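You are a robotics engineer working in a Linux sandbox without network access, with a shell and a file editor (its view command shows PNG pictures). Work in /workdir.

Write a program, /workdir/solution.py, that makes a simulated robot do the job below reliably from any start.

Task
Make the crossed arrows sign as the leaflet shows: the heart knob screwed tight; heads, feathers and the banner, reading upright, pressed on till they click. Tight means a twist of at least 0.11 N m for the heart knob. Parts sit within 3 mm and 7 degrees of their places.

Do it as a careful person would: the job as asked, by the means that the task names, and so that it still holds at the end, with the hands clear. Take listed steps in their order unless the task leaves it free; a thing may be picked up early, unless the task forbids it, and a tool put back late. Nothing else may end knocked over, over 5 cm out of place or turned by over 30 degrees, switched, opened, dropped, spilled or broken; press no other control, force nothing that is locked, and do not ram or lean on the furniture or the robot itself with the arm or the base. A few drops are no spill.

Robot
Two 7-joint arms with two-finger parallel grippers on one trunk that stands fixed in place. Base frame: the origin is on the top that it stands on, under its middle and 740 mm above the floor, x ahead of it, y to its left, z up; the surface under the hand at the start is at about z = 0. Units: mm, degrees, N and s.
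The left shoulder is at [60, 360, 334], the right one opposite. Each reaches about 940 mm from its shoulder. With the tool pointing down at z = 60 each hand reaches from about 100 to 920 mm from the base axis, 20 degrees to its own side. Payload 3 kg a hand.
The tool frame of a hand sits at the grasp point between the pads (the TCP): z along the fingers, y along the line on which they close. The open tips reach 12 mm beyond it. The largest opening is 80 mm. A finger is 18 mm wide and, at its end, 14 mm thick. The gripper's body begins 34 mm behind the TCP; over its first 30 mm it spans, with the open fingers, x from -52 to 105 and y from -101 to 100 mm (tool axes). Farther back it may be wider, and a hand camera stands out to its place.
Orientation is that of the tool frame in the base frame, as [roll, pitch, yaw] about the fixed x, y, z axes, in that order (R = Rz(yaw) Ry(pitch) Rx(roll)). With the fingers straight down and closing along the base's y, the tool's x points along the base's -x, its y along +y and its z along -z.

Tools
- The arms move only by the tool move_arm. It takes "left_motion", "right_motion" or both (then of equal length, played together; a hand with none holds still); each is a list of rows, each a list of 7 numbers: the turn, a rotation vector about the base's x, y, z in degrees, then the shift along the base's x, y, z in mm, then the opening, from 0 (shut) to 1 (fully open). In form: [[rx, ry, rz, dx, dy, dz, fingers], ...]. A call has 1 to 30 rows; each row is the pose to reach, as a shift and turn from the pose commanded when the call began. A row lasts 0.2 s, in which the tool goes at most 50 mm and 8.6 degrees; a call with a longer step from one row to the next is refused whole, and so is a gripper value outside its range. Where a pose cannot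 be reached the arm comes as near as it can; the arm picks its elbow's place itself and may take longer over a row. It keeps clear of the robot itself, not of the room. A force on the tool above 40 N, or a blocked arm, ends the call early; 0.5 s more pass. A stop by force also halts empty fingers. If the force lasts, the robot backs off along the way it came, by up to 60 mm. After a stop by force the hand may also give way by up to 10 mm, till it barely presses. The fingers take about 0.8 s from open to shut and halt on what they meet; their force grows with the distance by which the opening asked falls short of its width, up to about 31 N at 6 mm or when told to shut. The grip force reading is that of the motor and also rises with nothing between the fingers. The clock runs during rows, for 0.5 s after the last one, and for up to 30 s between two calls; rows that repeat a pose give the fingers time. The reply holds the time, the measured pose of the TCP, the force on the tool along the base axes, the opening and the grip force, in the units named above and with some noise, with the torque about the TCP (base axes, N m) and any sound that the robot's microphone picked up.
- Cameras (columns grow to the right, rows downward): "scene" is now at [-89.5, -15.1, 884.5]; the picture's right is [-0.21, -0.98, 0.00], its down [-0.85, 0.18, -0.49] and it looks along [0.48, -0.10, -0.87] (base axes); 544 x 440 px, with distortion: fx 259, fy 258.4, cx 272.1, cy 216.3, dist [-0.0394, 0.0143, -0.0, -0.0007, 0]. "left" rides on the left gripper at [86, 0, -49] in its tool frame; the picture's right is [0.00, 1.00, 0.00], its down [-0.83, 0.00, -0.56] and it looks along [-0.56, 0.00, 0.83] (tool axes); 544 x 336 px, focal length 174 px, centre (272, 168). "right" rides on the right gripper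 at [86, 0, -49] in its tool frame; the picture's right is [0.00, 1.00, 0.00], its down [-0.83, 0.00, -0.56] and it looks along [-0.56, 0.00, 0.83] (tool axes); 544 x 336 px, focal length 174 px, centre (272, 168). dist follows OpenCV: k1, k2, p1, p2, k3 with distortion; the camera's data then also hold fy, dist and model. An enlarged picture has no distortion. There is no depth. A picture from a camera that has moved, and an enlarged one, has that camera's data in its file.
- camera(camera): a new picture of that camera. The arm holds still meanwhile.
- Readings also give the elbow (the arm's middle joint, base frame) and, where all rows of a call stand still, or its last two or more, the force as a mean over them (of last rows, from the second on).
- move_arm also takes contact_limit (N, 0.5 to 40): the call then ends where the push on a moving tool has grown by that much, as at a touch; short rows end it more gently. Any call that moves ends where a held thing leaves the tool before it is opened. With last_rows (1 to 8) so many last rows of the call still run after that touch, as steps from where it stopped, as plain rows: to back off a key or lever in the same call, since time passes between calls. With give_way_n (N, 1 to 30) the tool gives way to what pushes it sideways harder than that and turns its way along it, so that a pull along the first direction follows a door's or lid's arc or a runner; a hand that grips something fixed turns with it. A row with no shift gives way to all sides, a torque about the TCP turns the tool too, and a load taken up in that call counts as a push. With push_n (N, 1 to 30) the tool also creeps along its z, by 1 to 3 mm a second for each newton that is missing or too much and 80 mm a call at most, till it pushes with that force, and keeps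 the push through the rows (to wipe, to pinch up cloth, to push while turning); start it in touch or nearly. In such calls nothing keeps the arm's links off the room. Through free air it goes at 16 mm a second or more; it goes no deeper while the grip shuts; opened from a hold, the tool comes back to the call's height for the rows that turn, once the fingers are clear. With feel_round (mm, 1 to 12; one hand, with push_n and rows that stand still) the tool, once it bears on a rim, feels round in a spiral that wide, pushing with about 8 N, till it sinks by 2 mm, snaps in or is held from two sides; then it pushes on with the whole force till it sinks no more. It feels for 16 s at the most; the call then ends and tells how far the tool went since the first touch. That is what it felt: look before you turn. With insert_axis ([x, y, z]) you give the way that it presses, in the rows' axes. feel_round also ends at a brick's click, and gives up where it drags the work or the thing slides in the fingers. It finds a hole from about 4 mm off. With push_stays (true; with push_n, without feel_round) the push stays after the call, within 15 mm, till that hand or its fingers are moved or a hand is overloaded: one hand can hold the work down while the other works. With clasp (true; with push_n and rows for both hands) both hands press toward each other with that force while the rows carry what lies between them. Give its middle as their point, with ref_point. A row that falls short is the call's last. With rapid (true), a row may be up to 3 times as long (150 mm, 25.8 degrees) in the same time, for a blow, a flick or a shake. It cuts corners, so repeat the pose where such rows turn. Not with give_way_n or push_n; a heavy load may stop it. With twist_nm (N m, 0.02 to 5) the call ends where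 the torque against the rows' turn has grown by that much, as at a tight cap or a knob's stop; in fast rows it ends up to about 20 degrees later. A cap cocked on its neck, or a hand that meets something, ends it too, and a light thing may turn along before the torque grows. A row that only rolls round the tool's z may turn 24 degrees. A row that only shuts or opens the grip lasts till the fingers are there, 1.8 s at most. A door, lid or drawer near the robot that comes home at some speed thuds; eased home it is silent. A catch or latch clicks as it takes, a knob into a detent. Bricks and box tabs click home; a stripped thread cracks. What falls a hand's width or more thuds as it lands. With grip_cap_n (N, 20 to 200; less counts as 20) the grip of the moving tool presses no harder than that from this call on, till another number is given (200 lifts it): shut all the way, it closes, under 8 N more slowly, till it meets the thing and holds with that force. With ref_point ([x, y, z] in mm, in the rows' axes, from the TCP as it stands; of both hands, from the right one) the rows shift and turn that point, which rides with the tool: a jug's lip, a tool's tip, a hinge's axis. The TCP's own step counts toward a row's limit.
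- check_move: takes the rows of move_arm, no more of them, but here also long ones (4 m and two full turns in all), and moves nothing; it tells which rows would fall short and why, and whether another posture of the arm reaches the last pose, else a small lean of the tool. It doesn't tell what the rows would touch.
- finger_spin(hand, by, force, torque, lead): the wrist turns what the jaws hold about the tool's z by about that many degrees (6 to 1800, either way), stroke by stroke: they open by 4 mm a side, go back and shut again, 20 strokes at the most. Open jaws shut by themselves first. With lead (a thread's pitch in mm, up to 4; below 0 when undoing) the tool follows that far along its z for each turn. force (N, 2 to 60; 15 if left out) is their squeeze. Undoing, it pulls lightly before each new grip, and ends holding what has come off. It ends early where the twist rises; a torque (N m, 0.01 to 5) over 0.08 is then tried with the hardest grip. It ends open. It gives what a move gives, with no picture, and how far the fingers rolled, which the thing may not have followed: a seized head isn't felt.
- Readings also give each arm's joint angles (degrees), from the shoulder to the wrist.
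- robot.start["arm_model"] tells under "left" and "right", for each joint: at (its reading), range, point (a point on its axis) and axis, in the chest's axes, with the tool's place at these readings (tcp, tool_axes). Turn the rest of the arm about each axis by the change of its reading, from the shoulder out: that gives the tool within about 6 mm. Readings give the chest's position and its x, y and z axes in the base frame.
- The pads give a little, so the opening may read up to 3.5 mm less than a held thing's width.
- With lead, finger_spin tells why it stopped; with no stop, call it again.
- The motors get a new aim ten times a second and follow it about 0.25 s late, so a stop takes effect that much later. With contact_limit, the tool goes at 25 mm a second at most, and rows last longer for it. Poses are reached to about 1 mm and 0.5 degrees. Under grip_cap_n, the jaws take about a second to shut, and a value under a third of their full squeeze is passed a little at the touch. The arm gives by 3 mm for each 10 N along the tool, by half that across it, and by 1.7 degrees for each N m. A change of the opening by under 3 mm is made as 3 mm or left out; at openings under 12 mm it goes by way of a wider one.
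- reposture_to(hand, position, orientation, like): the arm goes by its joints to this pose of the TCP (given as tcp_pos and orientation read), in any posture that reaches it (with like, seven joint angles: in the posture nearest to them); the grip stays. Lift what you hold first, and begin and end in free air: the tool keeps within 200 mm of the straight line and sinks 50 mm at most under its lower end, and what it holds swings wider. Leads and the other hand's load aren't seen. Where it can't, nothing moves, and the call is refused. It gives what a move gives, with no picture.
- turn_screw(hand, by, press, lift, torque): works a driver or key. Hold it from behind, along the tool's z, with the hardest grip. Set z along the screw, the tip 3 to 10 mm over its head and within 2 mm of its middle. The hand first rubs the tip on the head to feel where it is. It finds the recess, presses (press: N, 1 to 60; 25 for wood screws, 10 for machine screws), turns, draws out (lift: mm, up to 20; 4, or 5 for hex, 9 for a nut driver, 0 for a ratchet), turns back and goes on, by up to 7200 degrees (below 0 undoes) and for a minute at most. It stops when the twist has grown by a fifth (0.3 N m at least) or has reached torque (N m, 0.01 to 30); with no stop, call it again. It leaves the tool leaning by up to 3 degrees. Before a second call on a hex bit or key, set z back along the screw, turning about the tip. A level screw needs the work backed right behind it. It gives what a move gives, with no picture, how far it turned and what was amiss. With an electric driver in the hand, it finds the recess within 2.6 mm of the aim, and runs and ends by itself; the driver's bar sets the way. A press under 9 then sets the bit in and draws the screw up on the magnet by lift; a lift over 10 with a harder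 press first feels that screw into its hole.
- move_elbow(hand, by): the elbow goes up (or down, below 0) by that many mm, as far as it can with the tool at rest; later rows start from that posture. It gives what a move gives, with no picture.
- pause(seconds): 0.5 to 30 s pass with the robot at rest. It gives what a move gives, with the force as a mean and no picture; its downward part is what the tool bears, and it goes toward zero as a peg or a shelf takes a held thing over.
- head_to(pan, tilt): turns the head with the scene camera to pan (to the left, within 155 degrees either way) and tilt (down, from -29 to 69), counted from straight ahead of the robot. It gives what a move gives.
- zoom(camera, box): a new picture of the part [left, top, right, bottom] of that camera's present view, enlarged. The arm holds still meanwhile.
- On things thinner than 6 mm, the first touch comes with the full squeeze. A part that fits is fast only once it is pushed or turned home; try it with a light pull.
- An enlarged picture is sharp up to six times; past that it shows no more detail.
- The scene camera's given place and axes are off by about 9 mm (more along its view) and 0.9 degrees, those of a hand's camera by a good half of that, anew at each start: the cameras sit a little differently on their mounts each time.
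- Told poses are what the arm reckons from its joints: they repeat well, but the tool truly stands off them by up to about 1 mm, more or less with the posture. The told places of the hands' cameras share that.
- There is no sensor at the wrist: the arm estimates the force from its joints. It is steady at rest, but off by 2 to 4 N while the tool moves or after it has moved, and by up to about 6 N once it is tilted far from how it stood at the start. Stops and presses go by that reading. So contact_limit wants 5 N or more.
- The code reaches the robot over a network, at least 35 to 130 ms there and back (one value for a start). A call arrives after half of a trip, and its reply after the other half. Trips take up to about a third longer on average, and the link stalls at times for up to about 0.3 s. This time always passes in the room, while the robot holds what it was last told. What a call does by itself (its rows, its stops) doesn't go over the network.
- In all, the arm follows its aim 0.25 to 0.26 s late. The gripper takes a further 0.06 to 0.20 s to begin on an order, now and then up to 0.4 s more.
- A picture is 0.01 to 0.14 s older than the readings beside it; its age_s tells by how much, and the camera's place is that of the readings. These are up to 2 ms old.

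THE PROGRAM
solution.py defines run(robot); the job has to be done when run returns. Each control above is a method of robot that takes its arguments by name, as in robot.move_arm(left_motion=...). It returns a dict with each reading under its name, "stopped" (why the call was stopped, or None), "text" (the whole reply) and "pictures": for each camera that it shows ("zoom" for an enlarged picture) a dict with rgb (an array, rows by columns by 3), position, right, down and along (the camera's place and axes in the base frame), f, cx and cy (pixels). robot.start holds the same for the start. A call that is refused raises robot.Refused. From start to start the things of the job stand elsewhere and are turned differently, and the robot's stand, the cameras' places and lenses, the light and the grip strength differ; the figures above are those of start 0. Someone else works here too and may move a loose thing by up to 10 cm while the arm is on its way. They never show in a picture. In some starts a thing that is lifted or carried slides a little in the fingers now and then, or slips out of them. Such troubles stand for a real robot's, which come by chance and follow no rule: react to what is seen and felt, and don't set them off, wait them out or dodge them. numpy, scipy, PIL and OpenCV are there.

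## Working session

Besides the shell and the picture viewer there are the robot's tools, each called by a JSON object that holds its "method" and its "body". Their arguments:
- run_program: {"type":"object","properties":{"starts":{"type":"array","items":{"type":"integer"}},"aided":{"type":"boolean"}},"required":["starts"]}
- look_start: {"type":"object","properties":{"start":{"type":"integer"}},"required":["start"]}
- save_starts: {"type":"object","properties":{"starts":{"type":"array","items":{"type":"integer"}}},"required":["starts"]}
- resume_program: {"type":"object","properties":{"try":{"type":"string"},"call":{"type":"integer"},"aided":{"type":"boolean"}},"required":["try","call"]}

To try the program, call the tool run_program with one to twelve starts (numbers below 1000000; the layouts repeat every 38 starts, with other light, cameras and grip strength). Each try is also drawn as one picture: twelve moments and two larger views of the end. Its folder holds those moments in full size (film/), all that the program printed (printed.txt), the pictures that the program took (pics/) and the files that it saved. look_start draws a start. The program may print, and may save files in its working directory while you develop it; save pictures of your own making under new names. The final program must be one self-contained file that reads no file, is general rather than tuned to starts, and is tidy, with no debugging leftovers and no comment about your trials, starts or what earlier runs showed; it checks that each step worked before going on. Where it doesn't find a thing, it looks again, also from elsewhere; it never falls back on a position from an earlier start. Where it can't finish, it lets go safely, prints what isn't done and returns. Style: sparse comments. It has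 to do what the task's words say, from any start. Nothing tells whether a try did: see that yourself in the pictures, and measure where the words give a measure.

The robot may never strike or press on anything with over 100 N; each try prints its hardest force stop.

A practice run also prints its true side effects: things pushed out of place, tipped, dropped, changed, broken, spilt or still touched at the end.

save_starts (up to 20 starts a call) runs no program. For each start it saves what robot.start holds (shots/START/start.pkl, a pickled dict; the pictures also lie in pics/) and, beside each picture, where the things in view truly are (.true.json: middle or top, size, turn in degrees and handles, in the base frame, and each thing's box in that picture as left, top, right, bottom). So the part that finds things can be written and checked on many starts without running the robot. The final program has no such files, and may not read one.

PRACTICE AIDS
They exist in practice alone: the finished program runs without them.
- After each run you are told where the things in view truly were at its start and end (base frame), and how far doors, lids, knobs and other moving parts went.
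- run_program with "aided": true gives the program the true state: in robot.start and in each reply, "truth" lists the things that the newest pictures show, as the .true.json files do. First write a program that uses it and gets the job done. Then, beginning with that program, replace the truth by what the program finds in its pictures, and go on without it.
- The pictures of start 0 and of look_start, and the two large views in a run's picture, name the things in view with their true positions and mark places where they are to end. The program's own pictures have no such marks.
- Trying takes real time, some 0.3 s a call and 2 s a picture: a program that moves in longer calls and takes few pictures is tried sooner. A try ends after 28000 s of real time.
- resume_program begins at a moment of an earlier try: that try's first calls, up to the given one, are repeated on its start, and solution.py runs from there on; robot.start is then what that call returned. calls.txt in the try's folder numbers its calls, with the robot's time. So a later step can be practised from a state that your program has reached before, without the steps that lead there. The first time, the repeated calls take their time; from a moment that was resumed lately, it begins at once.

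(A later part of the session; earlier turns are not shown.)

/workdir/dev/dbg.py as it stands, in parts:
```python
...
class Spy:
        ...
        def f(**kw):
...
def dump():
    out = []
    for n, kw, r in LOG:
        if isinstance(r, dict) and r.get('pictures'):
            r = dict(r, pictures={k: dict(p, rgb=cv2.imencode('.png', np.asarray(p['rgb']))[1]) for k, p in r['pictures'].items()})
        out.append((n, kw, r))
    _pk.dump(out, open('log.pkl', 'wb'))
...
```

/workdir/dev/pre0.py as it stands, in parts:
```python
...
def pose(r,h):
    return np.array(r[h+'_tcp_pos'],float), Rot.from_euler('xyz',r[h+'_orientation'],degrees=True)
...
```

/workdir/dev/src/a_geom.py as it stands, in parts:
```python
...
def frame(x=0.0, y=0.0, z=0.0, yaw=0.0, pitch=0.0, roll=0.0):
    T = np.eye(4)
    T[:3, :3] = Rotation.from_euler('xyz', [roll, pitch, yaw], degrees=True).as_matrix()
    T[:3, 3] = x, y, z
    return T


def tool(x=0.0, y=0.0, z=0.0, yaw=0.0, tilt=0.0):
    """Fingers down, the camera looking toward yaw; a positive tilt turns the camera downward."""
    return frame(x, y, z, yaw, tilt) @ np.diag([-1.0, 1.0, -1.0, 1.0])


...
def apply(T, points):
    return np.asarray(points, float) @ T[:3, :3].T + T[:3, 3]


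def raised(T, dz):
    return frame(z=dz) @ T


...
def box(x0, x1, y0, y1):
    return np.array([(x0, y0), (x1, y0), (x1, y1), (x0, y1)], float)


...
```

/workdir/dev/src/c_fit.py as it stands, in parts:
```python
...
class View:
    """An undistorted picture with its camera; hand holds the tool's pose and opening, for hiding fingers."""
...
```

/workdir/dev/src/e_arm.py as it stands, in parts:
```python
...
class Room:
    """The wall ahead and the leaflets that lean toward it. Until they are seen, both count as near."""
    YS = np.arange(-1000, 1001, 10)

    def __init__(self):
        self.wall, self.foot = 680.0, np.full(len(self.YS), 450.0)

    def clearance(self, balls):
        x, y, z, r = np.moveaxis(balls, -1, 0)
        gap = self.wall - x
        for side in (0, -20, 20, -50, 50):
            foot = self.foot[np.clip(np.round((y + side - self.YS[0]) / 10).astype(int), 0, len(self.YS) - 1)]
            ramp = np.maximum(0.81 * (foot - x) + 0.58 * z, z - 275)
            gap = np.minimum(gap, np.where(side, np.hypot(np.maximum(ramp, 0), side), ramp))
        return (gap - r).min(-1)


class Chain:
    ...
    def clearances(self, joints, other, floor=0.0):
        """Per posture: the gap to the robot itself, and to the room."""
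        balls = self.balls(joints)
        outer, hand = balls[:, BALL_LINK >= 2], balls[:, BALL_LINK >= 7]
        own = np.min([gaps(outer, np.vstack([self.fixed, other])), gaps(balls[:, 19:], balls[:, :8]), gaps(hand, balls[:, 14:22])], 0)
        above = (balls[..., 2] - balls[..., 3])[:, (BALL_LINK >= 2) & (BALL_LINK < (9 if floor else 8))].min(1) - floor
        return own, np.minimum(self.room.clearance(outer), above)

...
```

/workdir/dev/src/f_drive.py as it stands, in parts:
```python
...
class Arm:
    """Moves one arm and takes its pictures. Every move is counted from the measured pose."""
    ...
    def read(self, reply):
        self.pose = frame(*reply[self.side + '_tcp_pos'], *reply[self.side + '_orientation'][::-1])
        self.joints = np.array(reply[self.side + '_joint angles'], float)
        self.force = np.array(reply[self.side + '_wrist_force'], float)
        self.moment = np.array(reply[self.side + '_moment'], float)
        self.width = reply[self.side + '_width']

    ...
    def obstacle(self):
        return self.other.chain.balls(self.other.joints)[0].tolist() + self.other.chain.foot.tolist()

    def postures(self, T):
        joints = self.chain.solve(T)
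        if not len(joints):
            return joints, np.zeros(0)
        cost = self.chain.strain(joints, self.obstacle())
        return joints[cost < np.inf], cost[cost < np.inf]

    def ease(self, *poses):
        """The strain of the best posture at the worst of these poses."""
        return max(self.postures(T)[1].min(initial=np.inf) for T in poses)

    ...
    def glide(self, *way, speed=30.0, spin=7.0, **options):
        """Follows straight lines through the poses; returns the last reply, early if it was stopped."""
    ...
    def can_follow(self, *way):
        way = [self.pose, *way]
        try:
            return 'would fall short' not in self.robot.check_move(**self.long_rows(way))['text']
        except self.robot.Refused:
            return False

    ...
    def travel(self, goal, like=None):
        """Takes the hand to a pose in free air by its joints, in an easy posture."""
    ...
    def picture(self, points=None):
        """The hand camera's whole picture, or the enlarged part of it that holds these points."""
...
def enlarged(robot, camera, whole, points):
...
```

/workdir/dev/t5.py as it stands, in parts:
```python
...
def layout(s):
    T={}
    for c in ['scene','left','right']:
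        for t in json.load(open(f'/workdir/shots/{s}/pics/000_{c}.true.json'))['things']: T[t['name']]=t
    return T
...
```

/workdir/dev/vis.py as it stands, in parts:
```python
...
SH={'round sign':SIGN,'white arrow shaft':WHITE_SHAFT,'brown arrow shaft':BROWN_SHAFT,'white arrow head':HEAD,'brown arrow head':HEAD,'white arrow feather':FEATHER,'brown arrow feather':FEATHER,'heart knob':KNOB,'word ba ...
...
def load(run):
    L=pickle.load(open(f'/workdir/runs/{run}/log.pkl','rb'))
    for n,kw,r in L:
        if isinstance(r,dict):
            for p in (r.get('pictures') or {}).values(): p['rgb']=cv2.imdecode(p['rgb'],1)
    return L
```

```bash
cd /workdir; cat dev/mk.sh dev/dbg.py dev/vis.py dev/t5.py dev/mont.py dev/t10.py; ls shots/0 shots/0/pics
```

```text
#!/bin/bash
# mk.sh tail.py : solution.py = src + debug hooks + tail
cd /workdir; cat dev/src/[a-z]_*.py dev/dbg.py "$1" > solution.py; python3 -m py_compile solution.py


# ---- debugging hooks (development only)
import pickle as _pk, time as _tm, traceback as _tb
LOG = []
class Spy:
    def __init__(s, robot):
        s._r = robot; s.start = robot.start; s.Refused = robot.Refused; s.truth = {t['name']: t for t in robot.start.get('truth', [])}; s.n = 0
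        LOG.append(('start', {}, robot.start))
    def __getattr__(s, name):
        def f(**kw):
            s.n += 1
            try: r = getattr(s._r, name)(**kw)
            except s.Refused as e:
                LOG.append((name, kw, str(e))); print('   REFUSED', s.n, name, np.round(kw.get('position', 0)), np.round(kw.get('like', 0)), str(e)[:150]); raise
            LOG.append((name, kw, r))
            for t in r.get('truth', []): s.truth[t['name']] = t
            if r.get('stopped') and not any(k in kw for k in ('twist_nm', 'contact_limit')): print('   STOP', s.n, name, r['stopped'][:150])
            return r
        return f
def dump():
    out = []
    for n, kw, r in LOG:
        if isinstance(r, dict) and r.get('pictures'):
            r = dict(r, pictures={k: dict(p, rgb=cv2.imencode('.png', np.asarray(p['rgb']))[1]) for k, p in r['pictures'].items()})
        out.append((n, kw, r))
    _pk.dump(out, open('log.pkl', 'wb'))
np.set_printoptions(precision=1, suppress=True, linewidth=200)
import sys,pickle,glob,json
sys.path.insert(0,'/workdir/dev')
exec(''.join(open(f).read() for f in sorted(glob.glob('/workdir/dev/src/[a-z]_*.py'))))
np.set_printoptions(precision=2,suppress=True,linewidth=170)
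SH={'round sign':SIGN,'white arrow shaft':WHITE_SHAFT,'brown arrow shaft':BROWN_SHAFT,'white arrow head':HEAD,'brown arrow head':HEAD,'white arrow feather':FEATHER,'brown arrow feather':FEATHER,'heart knob':KNOB,'word banner':BANNER}
def toolpose(r,h):
    o=r[h+'_orientation']; return frame(*r[h+'_tcp_pos'],o[2],o[1],o[0])
def draw(view,things,up=2,gamma=.7):
    im=cv2.resize((255*(view.rgb.clip(0,255)/255)**gamma).astype(np.uint8),None,fx=up,fy=up,interpolation=cv2.INTER_CUBIC)
    for sh,T in things:
        P=apply(T,sh.edges(apply(inv(T),view.eye))[0]); u=view.project(P); ok=view.shows(u)&~view.hidden(P,things)
        for x,y in (u[ok]+.5)*up-.5: cv2.circle(im,(int(x*16),int(y*16)),14,(0,255,255),-1,cv2.LINE_AA,4)
    return im
def save(fn,ims,cols=2):
    H=max(i.shape[0] for i in ims);W=max(i.shape[1] for i in ims)
    ims=[cv2.copyMakeBorder(i if i.ndim==3 else np.dstack([i]*3),0,H-i.shape[0],0,W-i.shape[1],cv2.BORDER_CONSTANT) for i in ims]
    while len(ims)%cols: ims.append(np.zeros_like(ims[0]))
    cv2.imwrite(fn,np.vstack([np.hstack(ims[r:r+cols]) for r in range(0,len(ims),cols)])[:,:,::-1])
def rectify(view,T,z,x0,x1,y0,y1,s,gamma=.7,step=5):
    x,y=np.meshgrid(x0+(np.arange(int((x1-x0)*s))+.5)/s,y1-(np.arange(int((y1-y0)*s))+.5)/s)
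    u=view.project(apply(T,np.stack([x,y,0*x+z],-1))).astype(np.float32)
    im=(255*(cv2.remap(view.rgb,u,None,cv2.INTER_CUBIC).clip(0,255)/255)**gamma).astype(np.uint8); o=im.copy()
    for a in np.arange(-200,201,step):
        X=int((a-x0)*s); Y=int((y1-a)*s); c=(0,255,255) if a%(2*step)==0 else (0,120,255)
        cv2.line(o,(X,0),(X,im.shape[0]),c,1); cv2.line(o,(0,Y),(im.shape[1],Y),c,1)
    im=cv2.addWeighted(im,.75,o,.25,0)
    for a in np.arange(-200,201,2*step):
        cv2.putText(im,str(a),(int((a-x0)*s)+1,10),0,.4,(255,255,0),1); cv2.putText(im,str(a),(0,int((y1-a)*s)-1),0,.4,(255,255,0),1)
    return im
def xyz(T): return np.r_[T[:3,3],Rotation.from_matrix(T[:3,:3]).as_euler('xyz',degrees=True)]
def load(run):
    L=pickle.load(open(f'/workdir/runs/{run}/log.pkl','rb'))
    for n,kw,r in L:
        if isinstance(r,dict):
            for p in (r.get('pictures') or {}).values(): p['rgb']=cv2.imdecode(p['rgb'],1)
    return L
from vis import *
import time
names=['round sign','white arrow shaft','brown arrow shaft','heart knob','white arrow head','brown arrow head','white arrow feather','brown arrow feather','word banner']
def layout(s):
    T={}
    for c in ['scene','left','right']:
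        for t in json.load(open(f'/workdir/shots/{s}/pics/000_{c}.true.json'))['things']: T[t['name']]=t
    return T
def trueroom(T):
    r=Room(); r.wall=740. if max(t['centre'][0] for t in T.values())>700 or 'light switch rocker' not in T else 690.; r.foot[:]=2000
    for n,t in T.items():
        if 'leaflet' in n and 'size' in t:
            m=np.abs(r.YS-t['centre'][1])<t['size'][0]/2+5; r.foot[m]=t['centre'][0]-t['size'][1]/2
    return r
if __name__=='__main__':
  for s in range(38):
    st=pickle.load(open(f'/workdir/shots/{s}/start.pkl','rb')); T=layout(s); room=trueroom(T)
    C={h:Chain(h,st,room) for h in('left','right')}; far=np.array([[0,0,5000,1.]])
    def best(h,P):
        q=C[h].solve(P)
        return C[h].strain(q,far).min() if len(q) else np.inf
    S=frame(*T['round sign']['centre'][:2],0,T['round sign']['yaw']); W=S@frame(z=18,yaw=45); B=S@frame(z=18,yaw=135)
    goal=dict(zip(names[1:],[W,B,S@frame(z=32),W@frame(96.5,0,14),B@frame(96.5,0,14),W@frame(-87,0,14),B@frame(-87,0,14),S@frame(0,-94,18)]))
    out=[]
    for n,G in goal.items():
        if n not in T: out.append('   ?    '); continue
        P=frame(*T[n]['centre'][:2],0,T[n]['yaw'])
        def grips(tilt):
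            if 'shaft' in n: return [tool(x,0,14,a,tilt) for x in(-20,20) for a in(0,180)]
            if 'knob' in n: return [tool(0,0,26,a,tilt) for a in(45,135,225,315)]
            return [tool(-19 if 'head' in n else 8 if 'feather' in n else 0,0,14,a,tilt) for a in(0,180)]
        opts=[(max(best(h,P@g),best(h,raised(P@g,50)))+max(best(h,G@g),best(h,raised(G@g,40))),h) for h in C for g in grips(0)]
        c,h=min(opts); place=min(best(hh,G@g) for hh in C for g in grips(0))
        txt='%s%4.1f'%(h[0],c)
        if c>7:
            c2=min((best(hh,raised(P@g,3))+abs(t)/20,hh,t) for hh in C for t in(-45,-30,-15,0,15,30,45) for g in grips(t))
            txt+='[pl%.1f %s%d:%.1f]'%(place,c2[1][0],c2[2],c2[0])
        out.append(txt)
    print(s,' '.join(out))
import sys,cv2,numpy as np
out,cols,scale=sys.argv[1],int(sys.argv[2]),float(sys.argv[3])
ims=[cv2.imread(f) for f in sys.argv[4:]]
H=max(i.shape[0] for i in ims);W=max(i.shape[1] for i in ims)
ims=[cv2.copyMakeBorder(i,0,H-i.shape[0],0,W-i.shape[1],cv2.BORDER_CONSTANT) for i in ims]
while len(ims)%cols: ims.append(np.zeros_like(ims[0]))
M=np.vstack([np.hstack(ims[r:r+cols]) for r in range(0,len(ims),cols)])
cv2.imwrite(out,cv2.resize(M,None,fx=scale,fy=scale,interpolation=cv2.INTER_CUBIC if scale>1 else cv2.INTER_AREA))
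from vis import *
ims=[]
PAL=dict(table=(0,110,0),white=(255,255,255),black=(0,0,255),brown=(255,160,0),red=(255,0,0),pink=(255,120,220))
def paint(c): return sum(c[k][...,None]*np.array(v) for k,v in PAL.items()).clip(0,255).astype(np.uint8)
if __name__=='__main__':
  for run,idx in (('015_start49',(1,2,7)),('015_start56',(2,5,6)),('015_start111',(1,5,8))):
    P=[next(iter(r['pictures'].values())) for n,kw,r in load(run) if n in('zoom','camera')][1:]
    for i in idx:
        v=View(P[i]); ims+=[cv2.resize(x,(408,300)) for x in (v.rgb.astype(np.uint8),paint(colours(shades(v))))]
  save('dev/v.png',ims,4)
shots/0:
pics
start.pkl

shots/0/pics:
000_left.json
000_left.png
000_left.true.json
000_right.json
000_right.png
000_right.true.json
000_scene.json
000_scene.png
000_scene.true.json
```

View /workdir/start0/pics/000_scene.png

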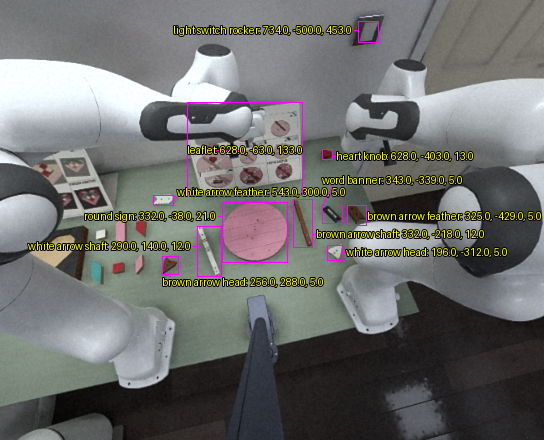

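```bash
cd /workdir; cat dev/x3.py; cat dev/survey.py; cat shots/0/pics/000_scene.true.json | head -c 2500; ls runs/015_start49 runs/015_start49/pics
```

```text
def run(robot):
    robot=Spy(robot)
    for pan in (60,125,-65,-130):
        robot.head_to(pan=pan,tilt=40); robot.camera(camera='scene')
    dump()
import json,pickle,numpy as np,cv2
for s in range(38):
    d=pickle.load(open(f'shots/{s}/start.pkl','rb'))
    T={}
    for c in ['scene','left','right']:
        for t in json.load(open(f'shots/{s}/pics/000_{c}.true.json'))['things']: T[t['name']]=t
    o=[]
    for n in ['round sign','leaflet','white arrow shaft','brown arrow shaft','white arrow head','brown arrow head','white arrow feather','brown arrow feather','heart knob','word banner']:
        t=T.get(n)
        o.append('--' if t is None else '%d,%d,%d'%(t['centre'][0],t['centre'][1],t['yaw']))
    print(s,' | '.join(o))
    print('    ',[ (n,T[n].get('size')) for n in T if n not in ['round sign','leaflet','white arrow shaft','brown arrow shaft','white arrow head','brown arrow head','white arrow feather','brown arrow feather','heart knob','word banner']], {tuple(T[n]['size']) for n in T if 'size' in T[n]} if s<3 else '', d['left_tcp_pos'],d['right_tcp_pos'], d['head pan, tilt'])
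ims=[pickle.load(open(f'shots/{s}/start.pkl','rb'))['pictures']['scene']['rgb'] for s in range(38)]
for k in range(4):
    sub=ims[k*12:k*12+12]
    while len(sub)<12: sub.append(np.zeros_like(ims[0]))
    M=np.vstack([np.hstack([i[60:360] for i in sub[r*3:r*3+3]]) for r in range(4)])
    cv2.imwrite(f'dev/m{k}.png',M[:,:,::-1])
{"time_s": 0.0, "things": [{"name": "round sign", "centre": [332.0, -38.0, 21.0], "size": [240.0, 240.0, 41.0], "yaw": -87.0, "tilt": 0, "foot_top_z": [0.0, 41.0], "box": [222, 202, 287, 262]}, {"name": "white arrow shaft", "centre": [290.0, 140.0, 12.0], "size": [200.0, 16.0, 23.0], "yaw": -166.0, "tilt": 0, "foot_top_z": [0.0, 23.0], "box": [197, 226, 221, 276]}, {"name": "brown arrow shaft", "centre": [332.0, -218.0, 12.0], "size": [200.0, 16.0, 23.0], "yaw": 2.0, "tilt": 0, "foot_top_z": [0.0, 23.0], "box": [293, 199, 312, 247]}, {"name": "white arrow head", "centre": [196.0, -312.0, 5.0], "size": [58.0, 44.0, 10.0], "yaw": -54.0, "tilt": 0, "foot_top_z": [0.0, 10.0], "box": [327, 245, 342, 260]}, {"name": "white arrow feather", "centre": [543.0, 300.0, 5.0], "size": [76.0, 44.0, 10.0], "yaw": -99.0, "tilt": 0, "foot_top_z": [0.0, 10.0], "box": [153, 195, 173, 205]}, {"name": "brown arrow head", "centre": [256.0, 288.0, 5.0], "size": [58.0, 44.0, 10.0], "yaw": 144.0, "tilt": 0, "foot_top_z": [0.0, 10.0], "box": [162, 256, 178, 274]}, {"name": "brown arrow feather", "centre": [325.0, -429.0, 5.0], "size": [76.0, 44.0, 10.0], "yaw": 17.0, "tilt": 0, "foot_top_z": [0.0, 10.0], "box": [347, 205, 366, 225]}, {"name": "heart knob", "centre": [628.0, -403.0, 13.0], "size": [50.0, 45.0, 26.0], "yaw": -134.0, "tilt": 0, "foot_top_z": [0.0, 26.0], "box": [322, 149, 332, 159]}, {"name": "word banner", "centre": [343.0, -339.0, 5.0], "size": [80.0, 28.0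, 10.0], "yaw": 26.0, "tilt": 0, "foot_top_z": [0.0, 10.0], "box": [322, 205, 342, 223]}, {"name": "leaflet", "centre": [628.0, -63.0, 133.0], "size": [420.0, 193.0, 265.0], "yaw": -90.0, "tilt": 0, "foot_top_z": [0.0, 265.0], "box": [187, 102, 302, 195]}, {"name": "light switch rocker", "centre": [734.0, -500.0, 453.0], "handles": [[735.0, -500.0, 433.0]], "moves": "turns", "axis": [0.0, -1.0, 0.0], "pivot": [735.0, -500.0, 453.0], "now": 7.0, "shut_open": [-7.0, 7.0], "box": [358, 21, 378, 42]}]}runs/015_start49:
calls.txt
film
film.png
log.pkl
pics
printed.txt
solution.py

runs/015_start49/pics:
000_left.json
000_left.png
000_right.json
000_right.png
000_scene.json
000_scene.png
005_scene.json
005_scene.png
007_scene.json
007_scene.png
008_zoom.json
008_zoom.png
009_zoom.json
009_zoom.png
010_zoom.json
010_zoom.png
011_zoom.json
011_zoom.png
012_zoom.json
012_zoom.png
013_zoom.json
013_zoom.png
015_right.json
015_right.png
018_right.json
018_right.png
```

```bash
cd /workdir; python3 - <<'E'
import json,pickle,numpy as np
print('s  sign | leaflet | Wshaft | Bshaft | Whead | Bhead | Wfeather | Bfeather | knob | banner')
for s in range(38):
    T={}
    for c in ['scene','left','right']:
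        for t in json.load(open(f'shots/{s}/pics/000_{c}.true.json'))['things']: T[t['name']]=t
    o=[]
    for n in ['round sign','leaflet','white arrow shaft','brown arrow shaft','white arrow head','brown arrow head','white arrow feather','brown arrow feather','heart knob','word banner']:
        t=T.get(n)
        o.append('--' if t is None else '%d,%d,%d'%(t['centre'][0],t['centre'][1],t['yaw']) if n in('round sign','white arrow shaft','brown arrow shaft') else '%d,%d'%(t['centre'][0],t['centre'][1]))
    print(s,'|'.join(o))
E
```

```text
s  sign | leaflet | Wshaft | Bshaft | Whead | Bhead | Wfeather | Bfeather | knob | banner
0 332,-38,-87|628,-63|290,140,-166|332,-218,2|196,-312|256,288|543,300|325,-429|628,-403|343,-339
1 364,-92,-91|614,-24|314,225,107|265,-264,1|253,-376|451,175|184,158|426,-342|341,-316|418,-442
2 342,-309,-92|628,-318|399,-66,92|454,-575,-62|266,-504|107,-207|328,24|313,-719|163,-485|232,-618
3 381,-510,-85|632,255|358,-322,-15|88,-645,-111|142,-459|154,-264|310,-202|189,-806|378,-777|250,-712
4 325,-47,-88|582,-65|443,200,-82|305,-251,-11|376,-393|135,64|274,244|251,-455|185,-368|492,-398
5 368,0,3|627,49|371,170,10|292,-179,-180|307,-269|187,212|331,318|407,-280|234,-401|535,-397
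6 374,-13,-84|632,7|202,182,179|377,-191,1|304,-303|268,337|401,230|404,-308|358,-417|210,-224
7 325,-470,-90|565,-448|320,-297,0|338,-642,10|188,-674|228,-224|392,-199|357,-842|433,-752|88,-758
8 366,-307,-170|632,-312|342,-116,7|414,-511,-15|271,-692|168,-57|456,-30|481,-624|367,-692|179,-593
9 254,21,-92|627,-25|271,176,-179|305,-195,-12|395,-312|286,265|433,201|461,47|491,-324|430,-52
10 363,-62,-94|632,-65|300,185,86|210,-235,9|419,-376|420,199|544,221|427,-243|230,-361|509,-359
11 339,-441,-87|607,-287|438,-181,-95|281,-634,24|420,-745|278,-123|100,-176|521,-767|--|475,-646
12 314,-1,-93|615,-6|387,170,-7|355,-182,9|67,-217|412,270|109,95|387,-299|434,-406|146,-201
13 360,11,3|632,-15|411,220,11|361,-223,151|177,34|179,286|111,158|344,-356|150,-103|467,-351
14 391,-8,-93|632,-15|534,311,-161|119,-129,35|535,-296|246,191|172,178|418,-201|275,-392|232,-257
15 356,-336,-88|618,-341|294,-138,-14|234,-719,-18|--|226,-51|335,6|300,-616|438,-560|551,-656
16 349,-422,11|627,-369|252,-239,-5|515,-739,-115|403,-649|313,-142|390,-58|195,-671|304,-735|113,-774
17 351,-36,-88|613,-25|202,203,154|377,-191,3|546,-355|287,368|430,346|118,-190|311,-378|225,-244
18 263,-32,78|632,-15|496,30,-91|461,-248,-102|164,-231|427,276|257,204|265,-312|306,-398|348,-247
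19 344,-394,-105|624,-430|496,-144,-15|339,-596,163|488,-705|292,-43|257,-140|163,-716|94,-571|281,-728
20 374,-434,-87|632,355|179,-392,85|317,-586,-180|180,-667|135,-247|426,-149|305,-694|480,-624|135,-762
21 366,-37,0|625,43|379,278,-154|539,-304,74|288,-317|166,42|369,160|354,-218|313,-411|394,-329
22 385,15,89|627,-8|412,180,8|276,-191,166|180,-33|347,275|455,309|460,-303|263,-351|370,-382
23 390,-304,-86|632,-315|167,12,-13|366,-469,1|540,-670|177,-192|351,-129|424,-537|325,-659|--
24 365,-462,-89|--|343,-229,66|210,-670,-162|115,-514|447,-82|216,-232|253,-775|563,-727|368,-707
25 373,9,-97|626,-7|249,212,-162|170,-169,82|432,-186|190,39|464,229|300,-386|323,-234|484,-308
26 240,-80,-4|631,-67|420,139,-19|279,-322,40|441,-461|440,26|445,294|440,-328|--|458,-171
27 361,-124,-97|629,-143|165,198,-121|368,-303,-11|255,-393|160,-34|393,135|313,-499|511,-401|390,-401
28 330,-417,-8|614,-414|248,-234,3|390,-609,2|381,-809|254,-69|412,-187|199,-641|--|401,-687
29 340,-8,173|625,-36|310,164,-180|182,-258,-74|478,-312|292,282|401,274|449,-197|300,-417|278,-279
30 317,-328,18|604,-217|370,25,173|569,-606,-80|288,-556|191,-109|323,-68|276,-651|--|458,-669
31 322,-35,-87|612,32|323,146,4|415,-217,7|170,-268|203,276|317,254|399,-295|312,-333|554,-376
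32 203,-113,170|632,-65|168,163,153|449,-171,-63|544,-337|420,76|398,240|315,-455|234,-301|409,-344
33 338,-236,-88|582,-265|112,-36,-70|274,-423,-12|297,-564|235,-38|392,-48|--|--|412,-525
34 295,-353,139|632,-315|282,-81,176|506,-523,92|405,-588|329,34|433,3|--|371,-677|600,-629
35 320,-247,-88|559,-285|323,-42,-4|317,-494,102|160,-456|444,69|124,-208|425,-553|403,-667|--
36 202,88,-168|632,-15|492,331,7|249,-422,172|225,-200|426,156|317,341|459,-202|313,-348|180,-98
37 333,9,-8|605,20|110,243,1|292,-163,2|248,-255|405,201|458,303|503,-268|481,-376|386,-247
```

```bash
cd /workdir; python3 dev/mont.py dev/v.png 3 0.9 runs/015_start49/pics/007_scene.png runs/015_start49/pics/00[89]_zoom.png runs/015_start49/pics/01[0-3]_zoom.png runs/015_start49/pics/015_right.png runs/015_start49/pics/018_right.png; sed -n '/^def run/,$p' runs/015_start49/solution.py
```

```text
def run(robot):
    robot=Spy(robot); room=Room()
    L,R=Arm(robot,'left',room),Arm(robot,'right',room); L.other,R.other=R,L
    try:
        for a in (R,L): park(a)
        whole=View(robot.camera(camera='scene')['pictures']['scene'])
        t=robot.truth['round sign']; S=frame(*t['centre'][:2],0,t['yaw'])
        pan=np.degrees(np.arctan2(S[1,3],S[0,3]+200))
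        robot.head_to(pan=float(pan)*.6,tilt=62.)
        whole=View(robot.camera(camera='scene')['pictures']['scene'])
        for x0,x1 in ((-10,370),(330,760)):
            for y in (-380,0,380):
                enlarged(robot,'scene',whole,np.c_[box(x0,x1,S[1,3]+y-200,S[1,3]+y+200),np.zeros(4)])
        R.travel(tool(230,-640,260,24)); R.picture()
        R.travel(tool(230,-640,260,114)); R.picture()
    except Exception: _tb.print_exc()
    dump()
```

View /workdir/dev/v.png

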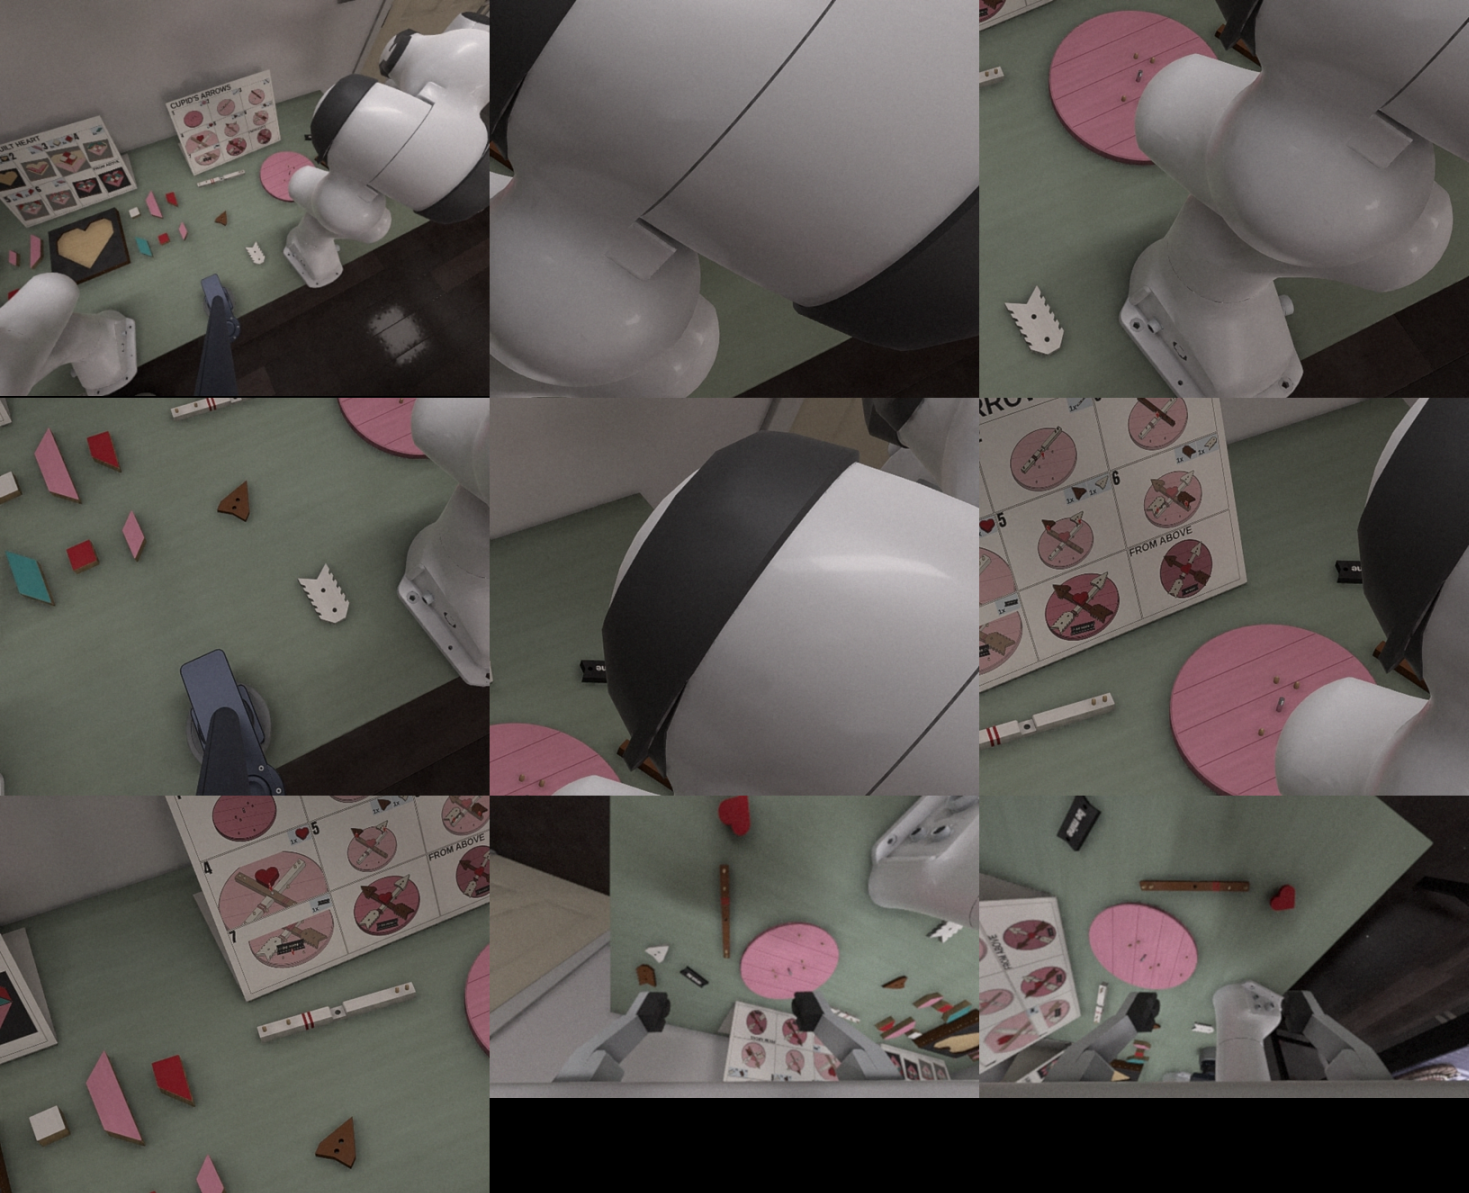

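```bash
cd /workdir; python3 - <<'E'
import re
p='dev/src/e_arm.py'; s=open(p).read()
s=s.replace('''    """The wall ahead and the leaflets that lean toward it. Until they are seen, both count as near."""
    YS = np.arange(-1000, 1001, 10)
''','''    """The walls and the leaflets that lean toward the one ahead. Until they are seen, they count as near."""
    YS = np.arange(-1000, 1001, 10)
    LEFT = 620
''').replace("gap = self.wall - x\n","gap = np.minimum(self.wall - x, self.LEFT - y)\n")
open(p,'w').write(s)
E
cat > dev/x4.py <<'E'
def run(robot):
    robot=Spy(robot); room=Room()
    L,R=Arm(robot,'left',room),Arm(robot,'right',room); L.other,R.other=R,L
    try:
        R.travel(tool(270,-835,330,114)); L.travel(tool(380,450,400,0))
        print(R.joints,L.joints, R.chain.low,R.chain.high)
        def pol(r,az,z,yaw): return tool(60+r*np.cos(np.radians(az)),-360+r*np.sin(np.radians(az)),z,az+yaw)
        room.foot[:]=520
        for yaw in (0,45,90,135,180,225,270,315):
            P=pol(250,-20,75,yaw)
            q,c=R.postures(P); f=np.abs(q[:,4])>100
            if not f.any(): print(yaw,'no flipped'); continue
            try: R.travel(raised(P,30),like=q[f][c[f].argmin()])
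            except Trouble as e: print(yaw,e); continue
            q0=R.joints.copy()
            R.glide(P,speed=10); q1=R.joints.copy()
            lim=[r for r in (235,220,205,190,175,160) if R.can_follow(pol(r,-20,75,yaw))]
            rep=R.glide(pol(160,-20,75,yaw),speed=6)
            own=R.chain.clearances(R.joints[None],R.obstacle())[0]
            print(yaw,'q0',q0.round(),'q1',q1.round(),'ok',lim[-1:] ,'\n    got r %.0f'%norm(R.pose[:2,3]-R.base),R.pose[2,3].round(),R.joints.round(),'own',own,'model',[round(float(R.ease(pol(r,-20,75,yaw))),1) for r in (235,220,205,190,175,160)])
            if yaw==90: print(rep['text'][:600])
            R.glide(raised(P,30),speed=15)
    except Exception: _tb.print_exc()
    dump()
E
dev/mk.sh dev/x4.py
```

```text
(no output)
```

{"method": "run_program", "body": {"starts": [0]}}

```text
start 0: the program ran to its end; ended at 102 s after 85 calls; force stops 0; side effects: none; picture: runs/017_start0/film.png
truly, at the start (base frame, mm): round sign middle [332.0, -38.0, 21.0], turned -87.0 degrees; white arrow shaft middle [290.0, 140.0, 12.0], turned -166.0 degrees; brown arrow shaft middle [332.0, -218.0, 12.0], turned 2.0 degrees; white arrow head middle [196.0, -312.0, 5.0], turned -54.0 degrees; white arrow feather middle [543.0, 300.0, 5.0], turned -99.0 degrees; brown arrow head middle [256.0, 288.0, 5.0], turned 144.0 degrees; brown arrow feather middle [325.0, -429.0, 5.0], turned 17.0 degrees; heart knob middle [628.0, -403.0, 13.0], turned -134.0 degrees; word banner middle [343.0, -339.0, 5.0], turned 26.0 degrees; leaflet middle [628.0, -63.0, 133.0], turned -90.0 degrees; light switch rocker middle [734.0, -500.0, 453.0], turned to 7.0 degrees (shut -7.0, open 7.0)
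truly, at the end (base frame, mm): round sign middle [332.0, -38.0, 21.0], turned -87.0 degrees; white arrow shaft middle [290.0, 140.0, 12.0], turned -166.0 degrees; brown arrow shaft middle [332.0, -218.0, 12.0], turned 2.0 degrees; white arrow head middle [196.0, -312.0, 5.0], turned -54.0 degrees; white arrow feather middle [543.0, 300.0, 5.0], turned -99.0 degrees; brown arrow head middle [256.0, 288.0, 5.0], turned 144.0 degrees; brown arrow feather middle [325.0, -429.0, 5.0], turned 17.0 degrees; heart knob middle [628.0, -403.0, 13.0], turned -134.0 degrees; word banner middle [343.0, -339.0, 5.0], turned 26.0 degrees; pink long wedge block middle [428.0, 456.0, 9.0], turned 4.0 degrees; red short wedge block middle [421.0, 383.0, 9.0], turned -3.0 degrees; white square block middle [428.0, 527.0, 9.0], turned -176.0 degrees; red square block middle [283.0, 454.0, 9.0], turned -178.0 degrees; pink slim slant block middle [283.0, 381.0, 9.0], turned 4.0 degrees; teal wide slant block middle [283.0, 527.0, 9.0], turned -176.0 degrees
truly, parts that move: light switch rocker turns from -7 (shut) to 7 (open) degrees: 7 at the start, 7 to 7 on the way, 7 at the end
[ -23.5   -6.2  -41.6  124.3   -4.5   60.4 -176.6] [ -3.7 -42.   -9.6 146.   -6.4  75.8  -9.2] [-164.  -99. -164.    6. -164.  -33. -209.] [164.  99. 164. 174. 164. 179. 119.]
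0 q0 [ -76.   12.   65.  154.  151.  -24. -145.] q1 [ -61.   16.   52.  155.  139.  -19. -130.] ok [220] 
    got r 209 75.0 [ -64.   11.   56.  162.  143.  -15. -132.] own [33.7] model [1.6, 1.8, 2.5, 4.3, inf, inf]
45 q0 [  40.   14.  -69.  154. -147.  -24.   96.] q1 [  24.   17.  -56.  156. -136.  -20.   82.] ok [175] 
    got r 172 75.0 [  33.    6.  -67.  168. -147.  -12.   89.] own [20.9] model [1.7, 1.8, 2.1, 2.5, 3.8, 7.2]
90 q0 [  34.   12.  -62.  154. -153.  -23.   57.] q1 [  19.   16.  -50.  155. -141.  -19.   42.] ok [205] 
    got r 202 75.0 [  22.   10.  -55.  163. -146.  -14.   44.] own [41.] model [1.6, 1.8, 2.0, 3.0, 4.9, inf]
time_s: 42.5
left_tcp_pos: [380.5, 449.6, 400.2]
left_orientation: [-179.8, -0.1, -179.9]
left_wrist_force: [0.0, 1.6, 0.4]
left_moment: [-0.11, -0.18, 0.16]
left_width: 80.0
left_finger_force: 0.0
left_joint angles: [-3.7, -42.0, -9.6, 146.1, -6.4, 75.8, -9.2]
left_elbow: [-92.0, 364.0, 622.9]
right_tcp_pos: [249.8, -429.4, 75.1]
right_orientation: [179.9, 0.3, -110.0]
right_wrist_force: [0.3, -0.4, -0.3]
right_moment: [0.13, 0.09, 0.05]
right_width: 80.0
right_finger_force: 0.1
right_joint angles: [22.3, 9.5, -54.9, 162.8, -145.6, -14.3, 44.1]
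right_elbow: [177.1, -385.1, 638.1]
right hand o
135 q0 [  37.   13.  -66.  154. -150.  -24.    9.] q1 [  22.   16.  -53.  155. -138.  -20.   -5.] ok [160] 
    got r 160 75.0 [  24.    4.  -53.  168. -162.  -10.   19.] own [20.] model [1.7, 1.8, 2.1, 2.5, 3.8, 7.0]
180 q0 [  33.   12.  -61.  153. -153.  -23.  -33.] q1 [  19.   16.  -49.  155. -142.  -19.  -46.] ok [160] 
    got r 161 75.0 [  20.    4.  -49.  168. -163.  -10.  -25.] own [25.7] model [1.6, 1.8, 2.0, 2.5, 3.8, 7.0]
225 q0 [  36.   12.  -64.  154. -151.  -24.  -80.] q1 [  20.   16.  -51.  155. -139.  -19.  -94.] ok [175] 
    got r 170 76.0 [  31.    6.  -63.  167. -153.  -11.  -83.] own [21.3] model [1.7, 1.8, 2.1, 2.5, 3.8, 7.0]
270 q0 [-75.  12.  63. 154. 153. -23. -57.] q1 [-59.  16.  50. 155. 141. -19. -42.] ok [205] 
    got r 199 75.0 [-64.  10.  56. 163. 146. -14. -45.] own [39.2] model [1.6, 1.8, 2.0, 3.0, 4.9, inf]
315 q0 [-79.  13.  68. 154. 148. -24. -97.] q1 [-63.  16.  55. 156. 137. -20. -83.] ok [175] 
    got r 166 75.0 [-75.   6.  69. 168. 151. -11. -93.] own [12.8] model [1.7, 1.8, 2.1, 2.5, 3.8, 6.9]
```

```bash
cd /workdir
cat > dev/t11.py <<'E'
from t5 import *
G=[]
for s in range(38):
    T=layout(s); P={n:frame(*T[n]['centre'][:2],0,T[n]['yaw']) for n in names if n in T}
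    pts={n:apply(P[n],SH[n].points)[:,:2] for n in P}
    for n,t in T.items():
        if n not in P and 'size' in t and 'leaflet' not in n:
            a,b=np.array(t['size'][:2])/2; bx=box(-a,a,-b,b); e=np.vstack([np.linspace(p,q,30) for p,q in zip(bx,np.roll(bx,1,0))])
            pts[n]=apply(frame(*t['centre'][:2],0,t['yaw']),np.c_[e,0*e[:,0]])[:,:2]
    from scipy.spatial import cKDTree
    for n in P:
        for m in pts:
            if m>n or m not in P: G.append((cKDTree(pts[n]).query(pts[m])[0].min(),s,n,m))
G.sort()
for g in G[:25]: print('%.0f'%g[0],*g[1:])
print({(n,tuple(t['size'])) for s in range(38) for n,t in layout(s).items() if 'size' in t and n not in names})
print({t['yaw'] for s in range(38) for n,t in layout(s).items() if 'leaflet' in n})
E
cd dev; python3 t11.py
```

```text
21 21 brown arrow feather round sign
21 10 white arrow head word banner
23 2 white arrow feather white arrow shaft
24 17 brown arrow shaft word banner
24 31 brown arrow feather brown arrow shaft
24 20 brown arrow shaft round sign
24 1 brown arrow shaft heart knob
24 15 brown arrow head white arrow shaft
24 7 brown arrow shaft white arrow head
26 17 white arrow feather red short wedge block
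27 9 round sign white arrow shaft
28 30 brown arrow feather white arrow head
28 11 brown arrow shaft round sign
28 17 brown arrow shaft round sign
28 6 brown arrow feather white arrow head
28 18 brown arrow feather word banner
28 35 brown arrow shaft round sign
29 9 round sign word banner
29 24 round sign white arrow shaft
31 28 white arrow feather white arrow shaft
31 14 brown arrow feather round sign
32 22 round sign white arrow shaft
32 20 brown arrow head white arrow shaft
32 2 round sign white arrow shaft
32 5 brown arrow feather white arrow head
{('red short wedge block', (65.0, 33.0, 18.0)), ('pink long wedge block', (131.0, 33.0, 18.0)), ('red square block', (33.0, 33.0, 18.0)), ('leaflet', (420.0, 193.0, 265.0)), ('white square block', (33.0, 33.0, 18.0)), ('pink slim slant block', (67.0, 23.0, 18.0))}
{-94.0, -92.0, -91.0, -90.0, -89.0, -88.0, -87.0, -85.0}
```

```bash
cd /workdir; cat > dev/x5.py <<'E'
def run(robot):
    robot=Spy(robot); room=Room()
    L,R=Arm(robot,'left',room),Arm(robot,'right',room); L.other,R.other=R,L
    try:
        R.travel(tool(270,-835,330,114)); L.travel(tool(380,450,400,0))
        robot.head_to(pan=-15.,tilt=62.)
        whole=View(robot.camera(camera='scene')['pictures']['scene'])
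        for x0,x1 in ((0,400),(400,790)):
            for y in (-930,-590,-250,90):
                enlarged(robot,'scene',whole,np.c_[box(x0,x1,y,y+340),np.zeros(4)])
        R.picture()
        for b in ((120,0,330,130),(214,0,424,130),(120,100,330,230),(214,100,424,230)): robot.zoom(camera='right',box=list(b))
    except Exception: _tb.print_exc()
    dump()
E
dev/mk.sh dev/x5.py
```

```text
(no output)
```

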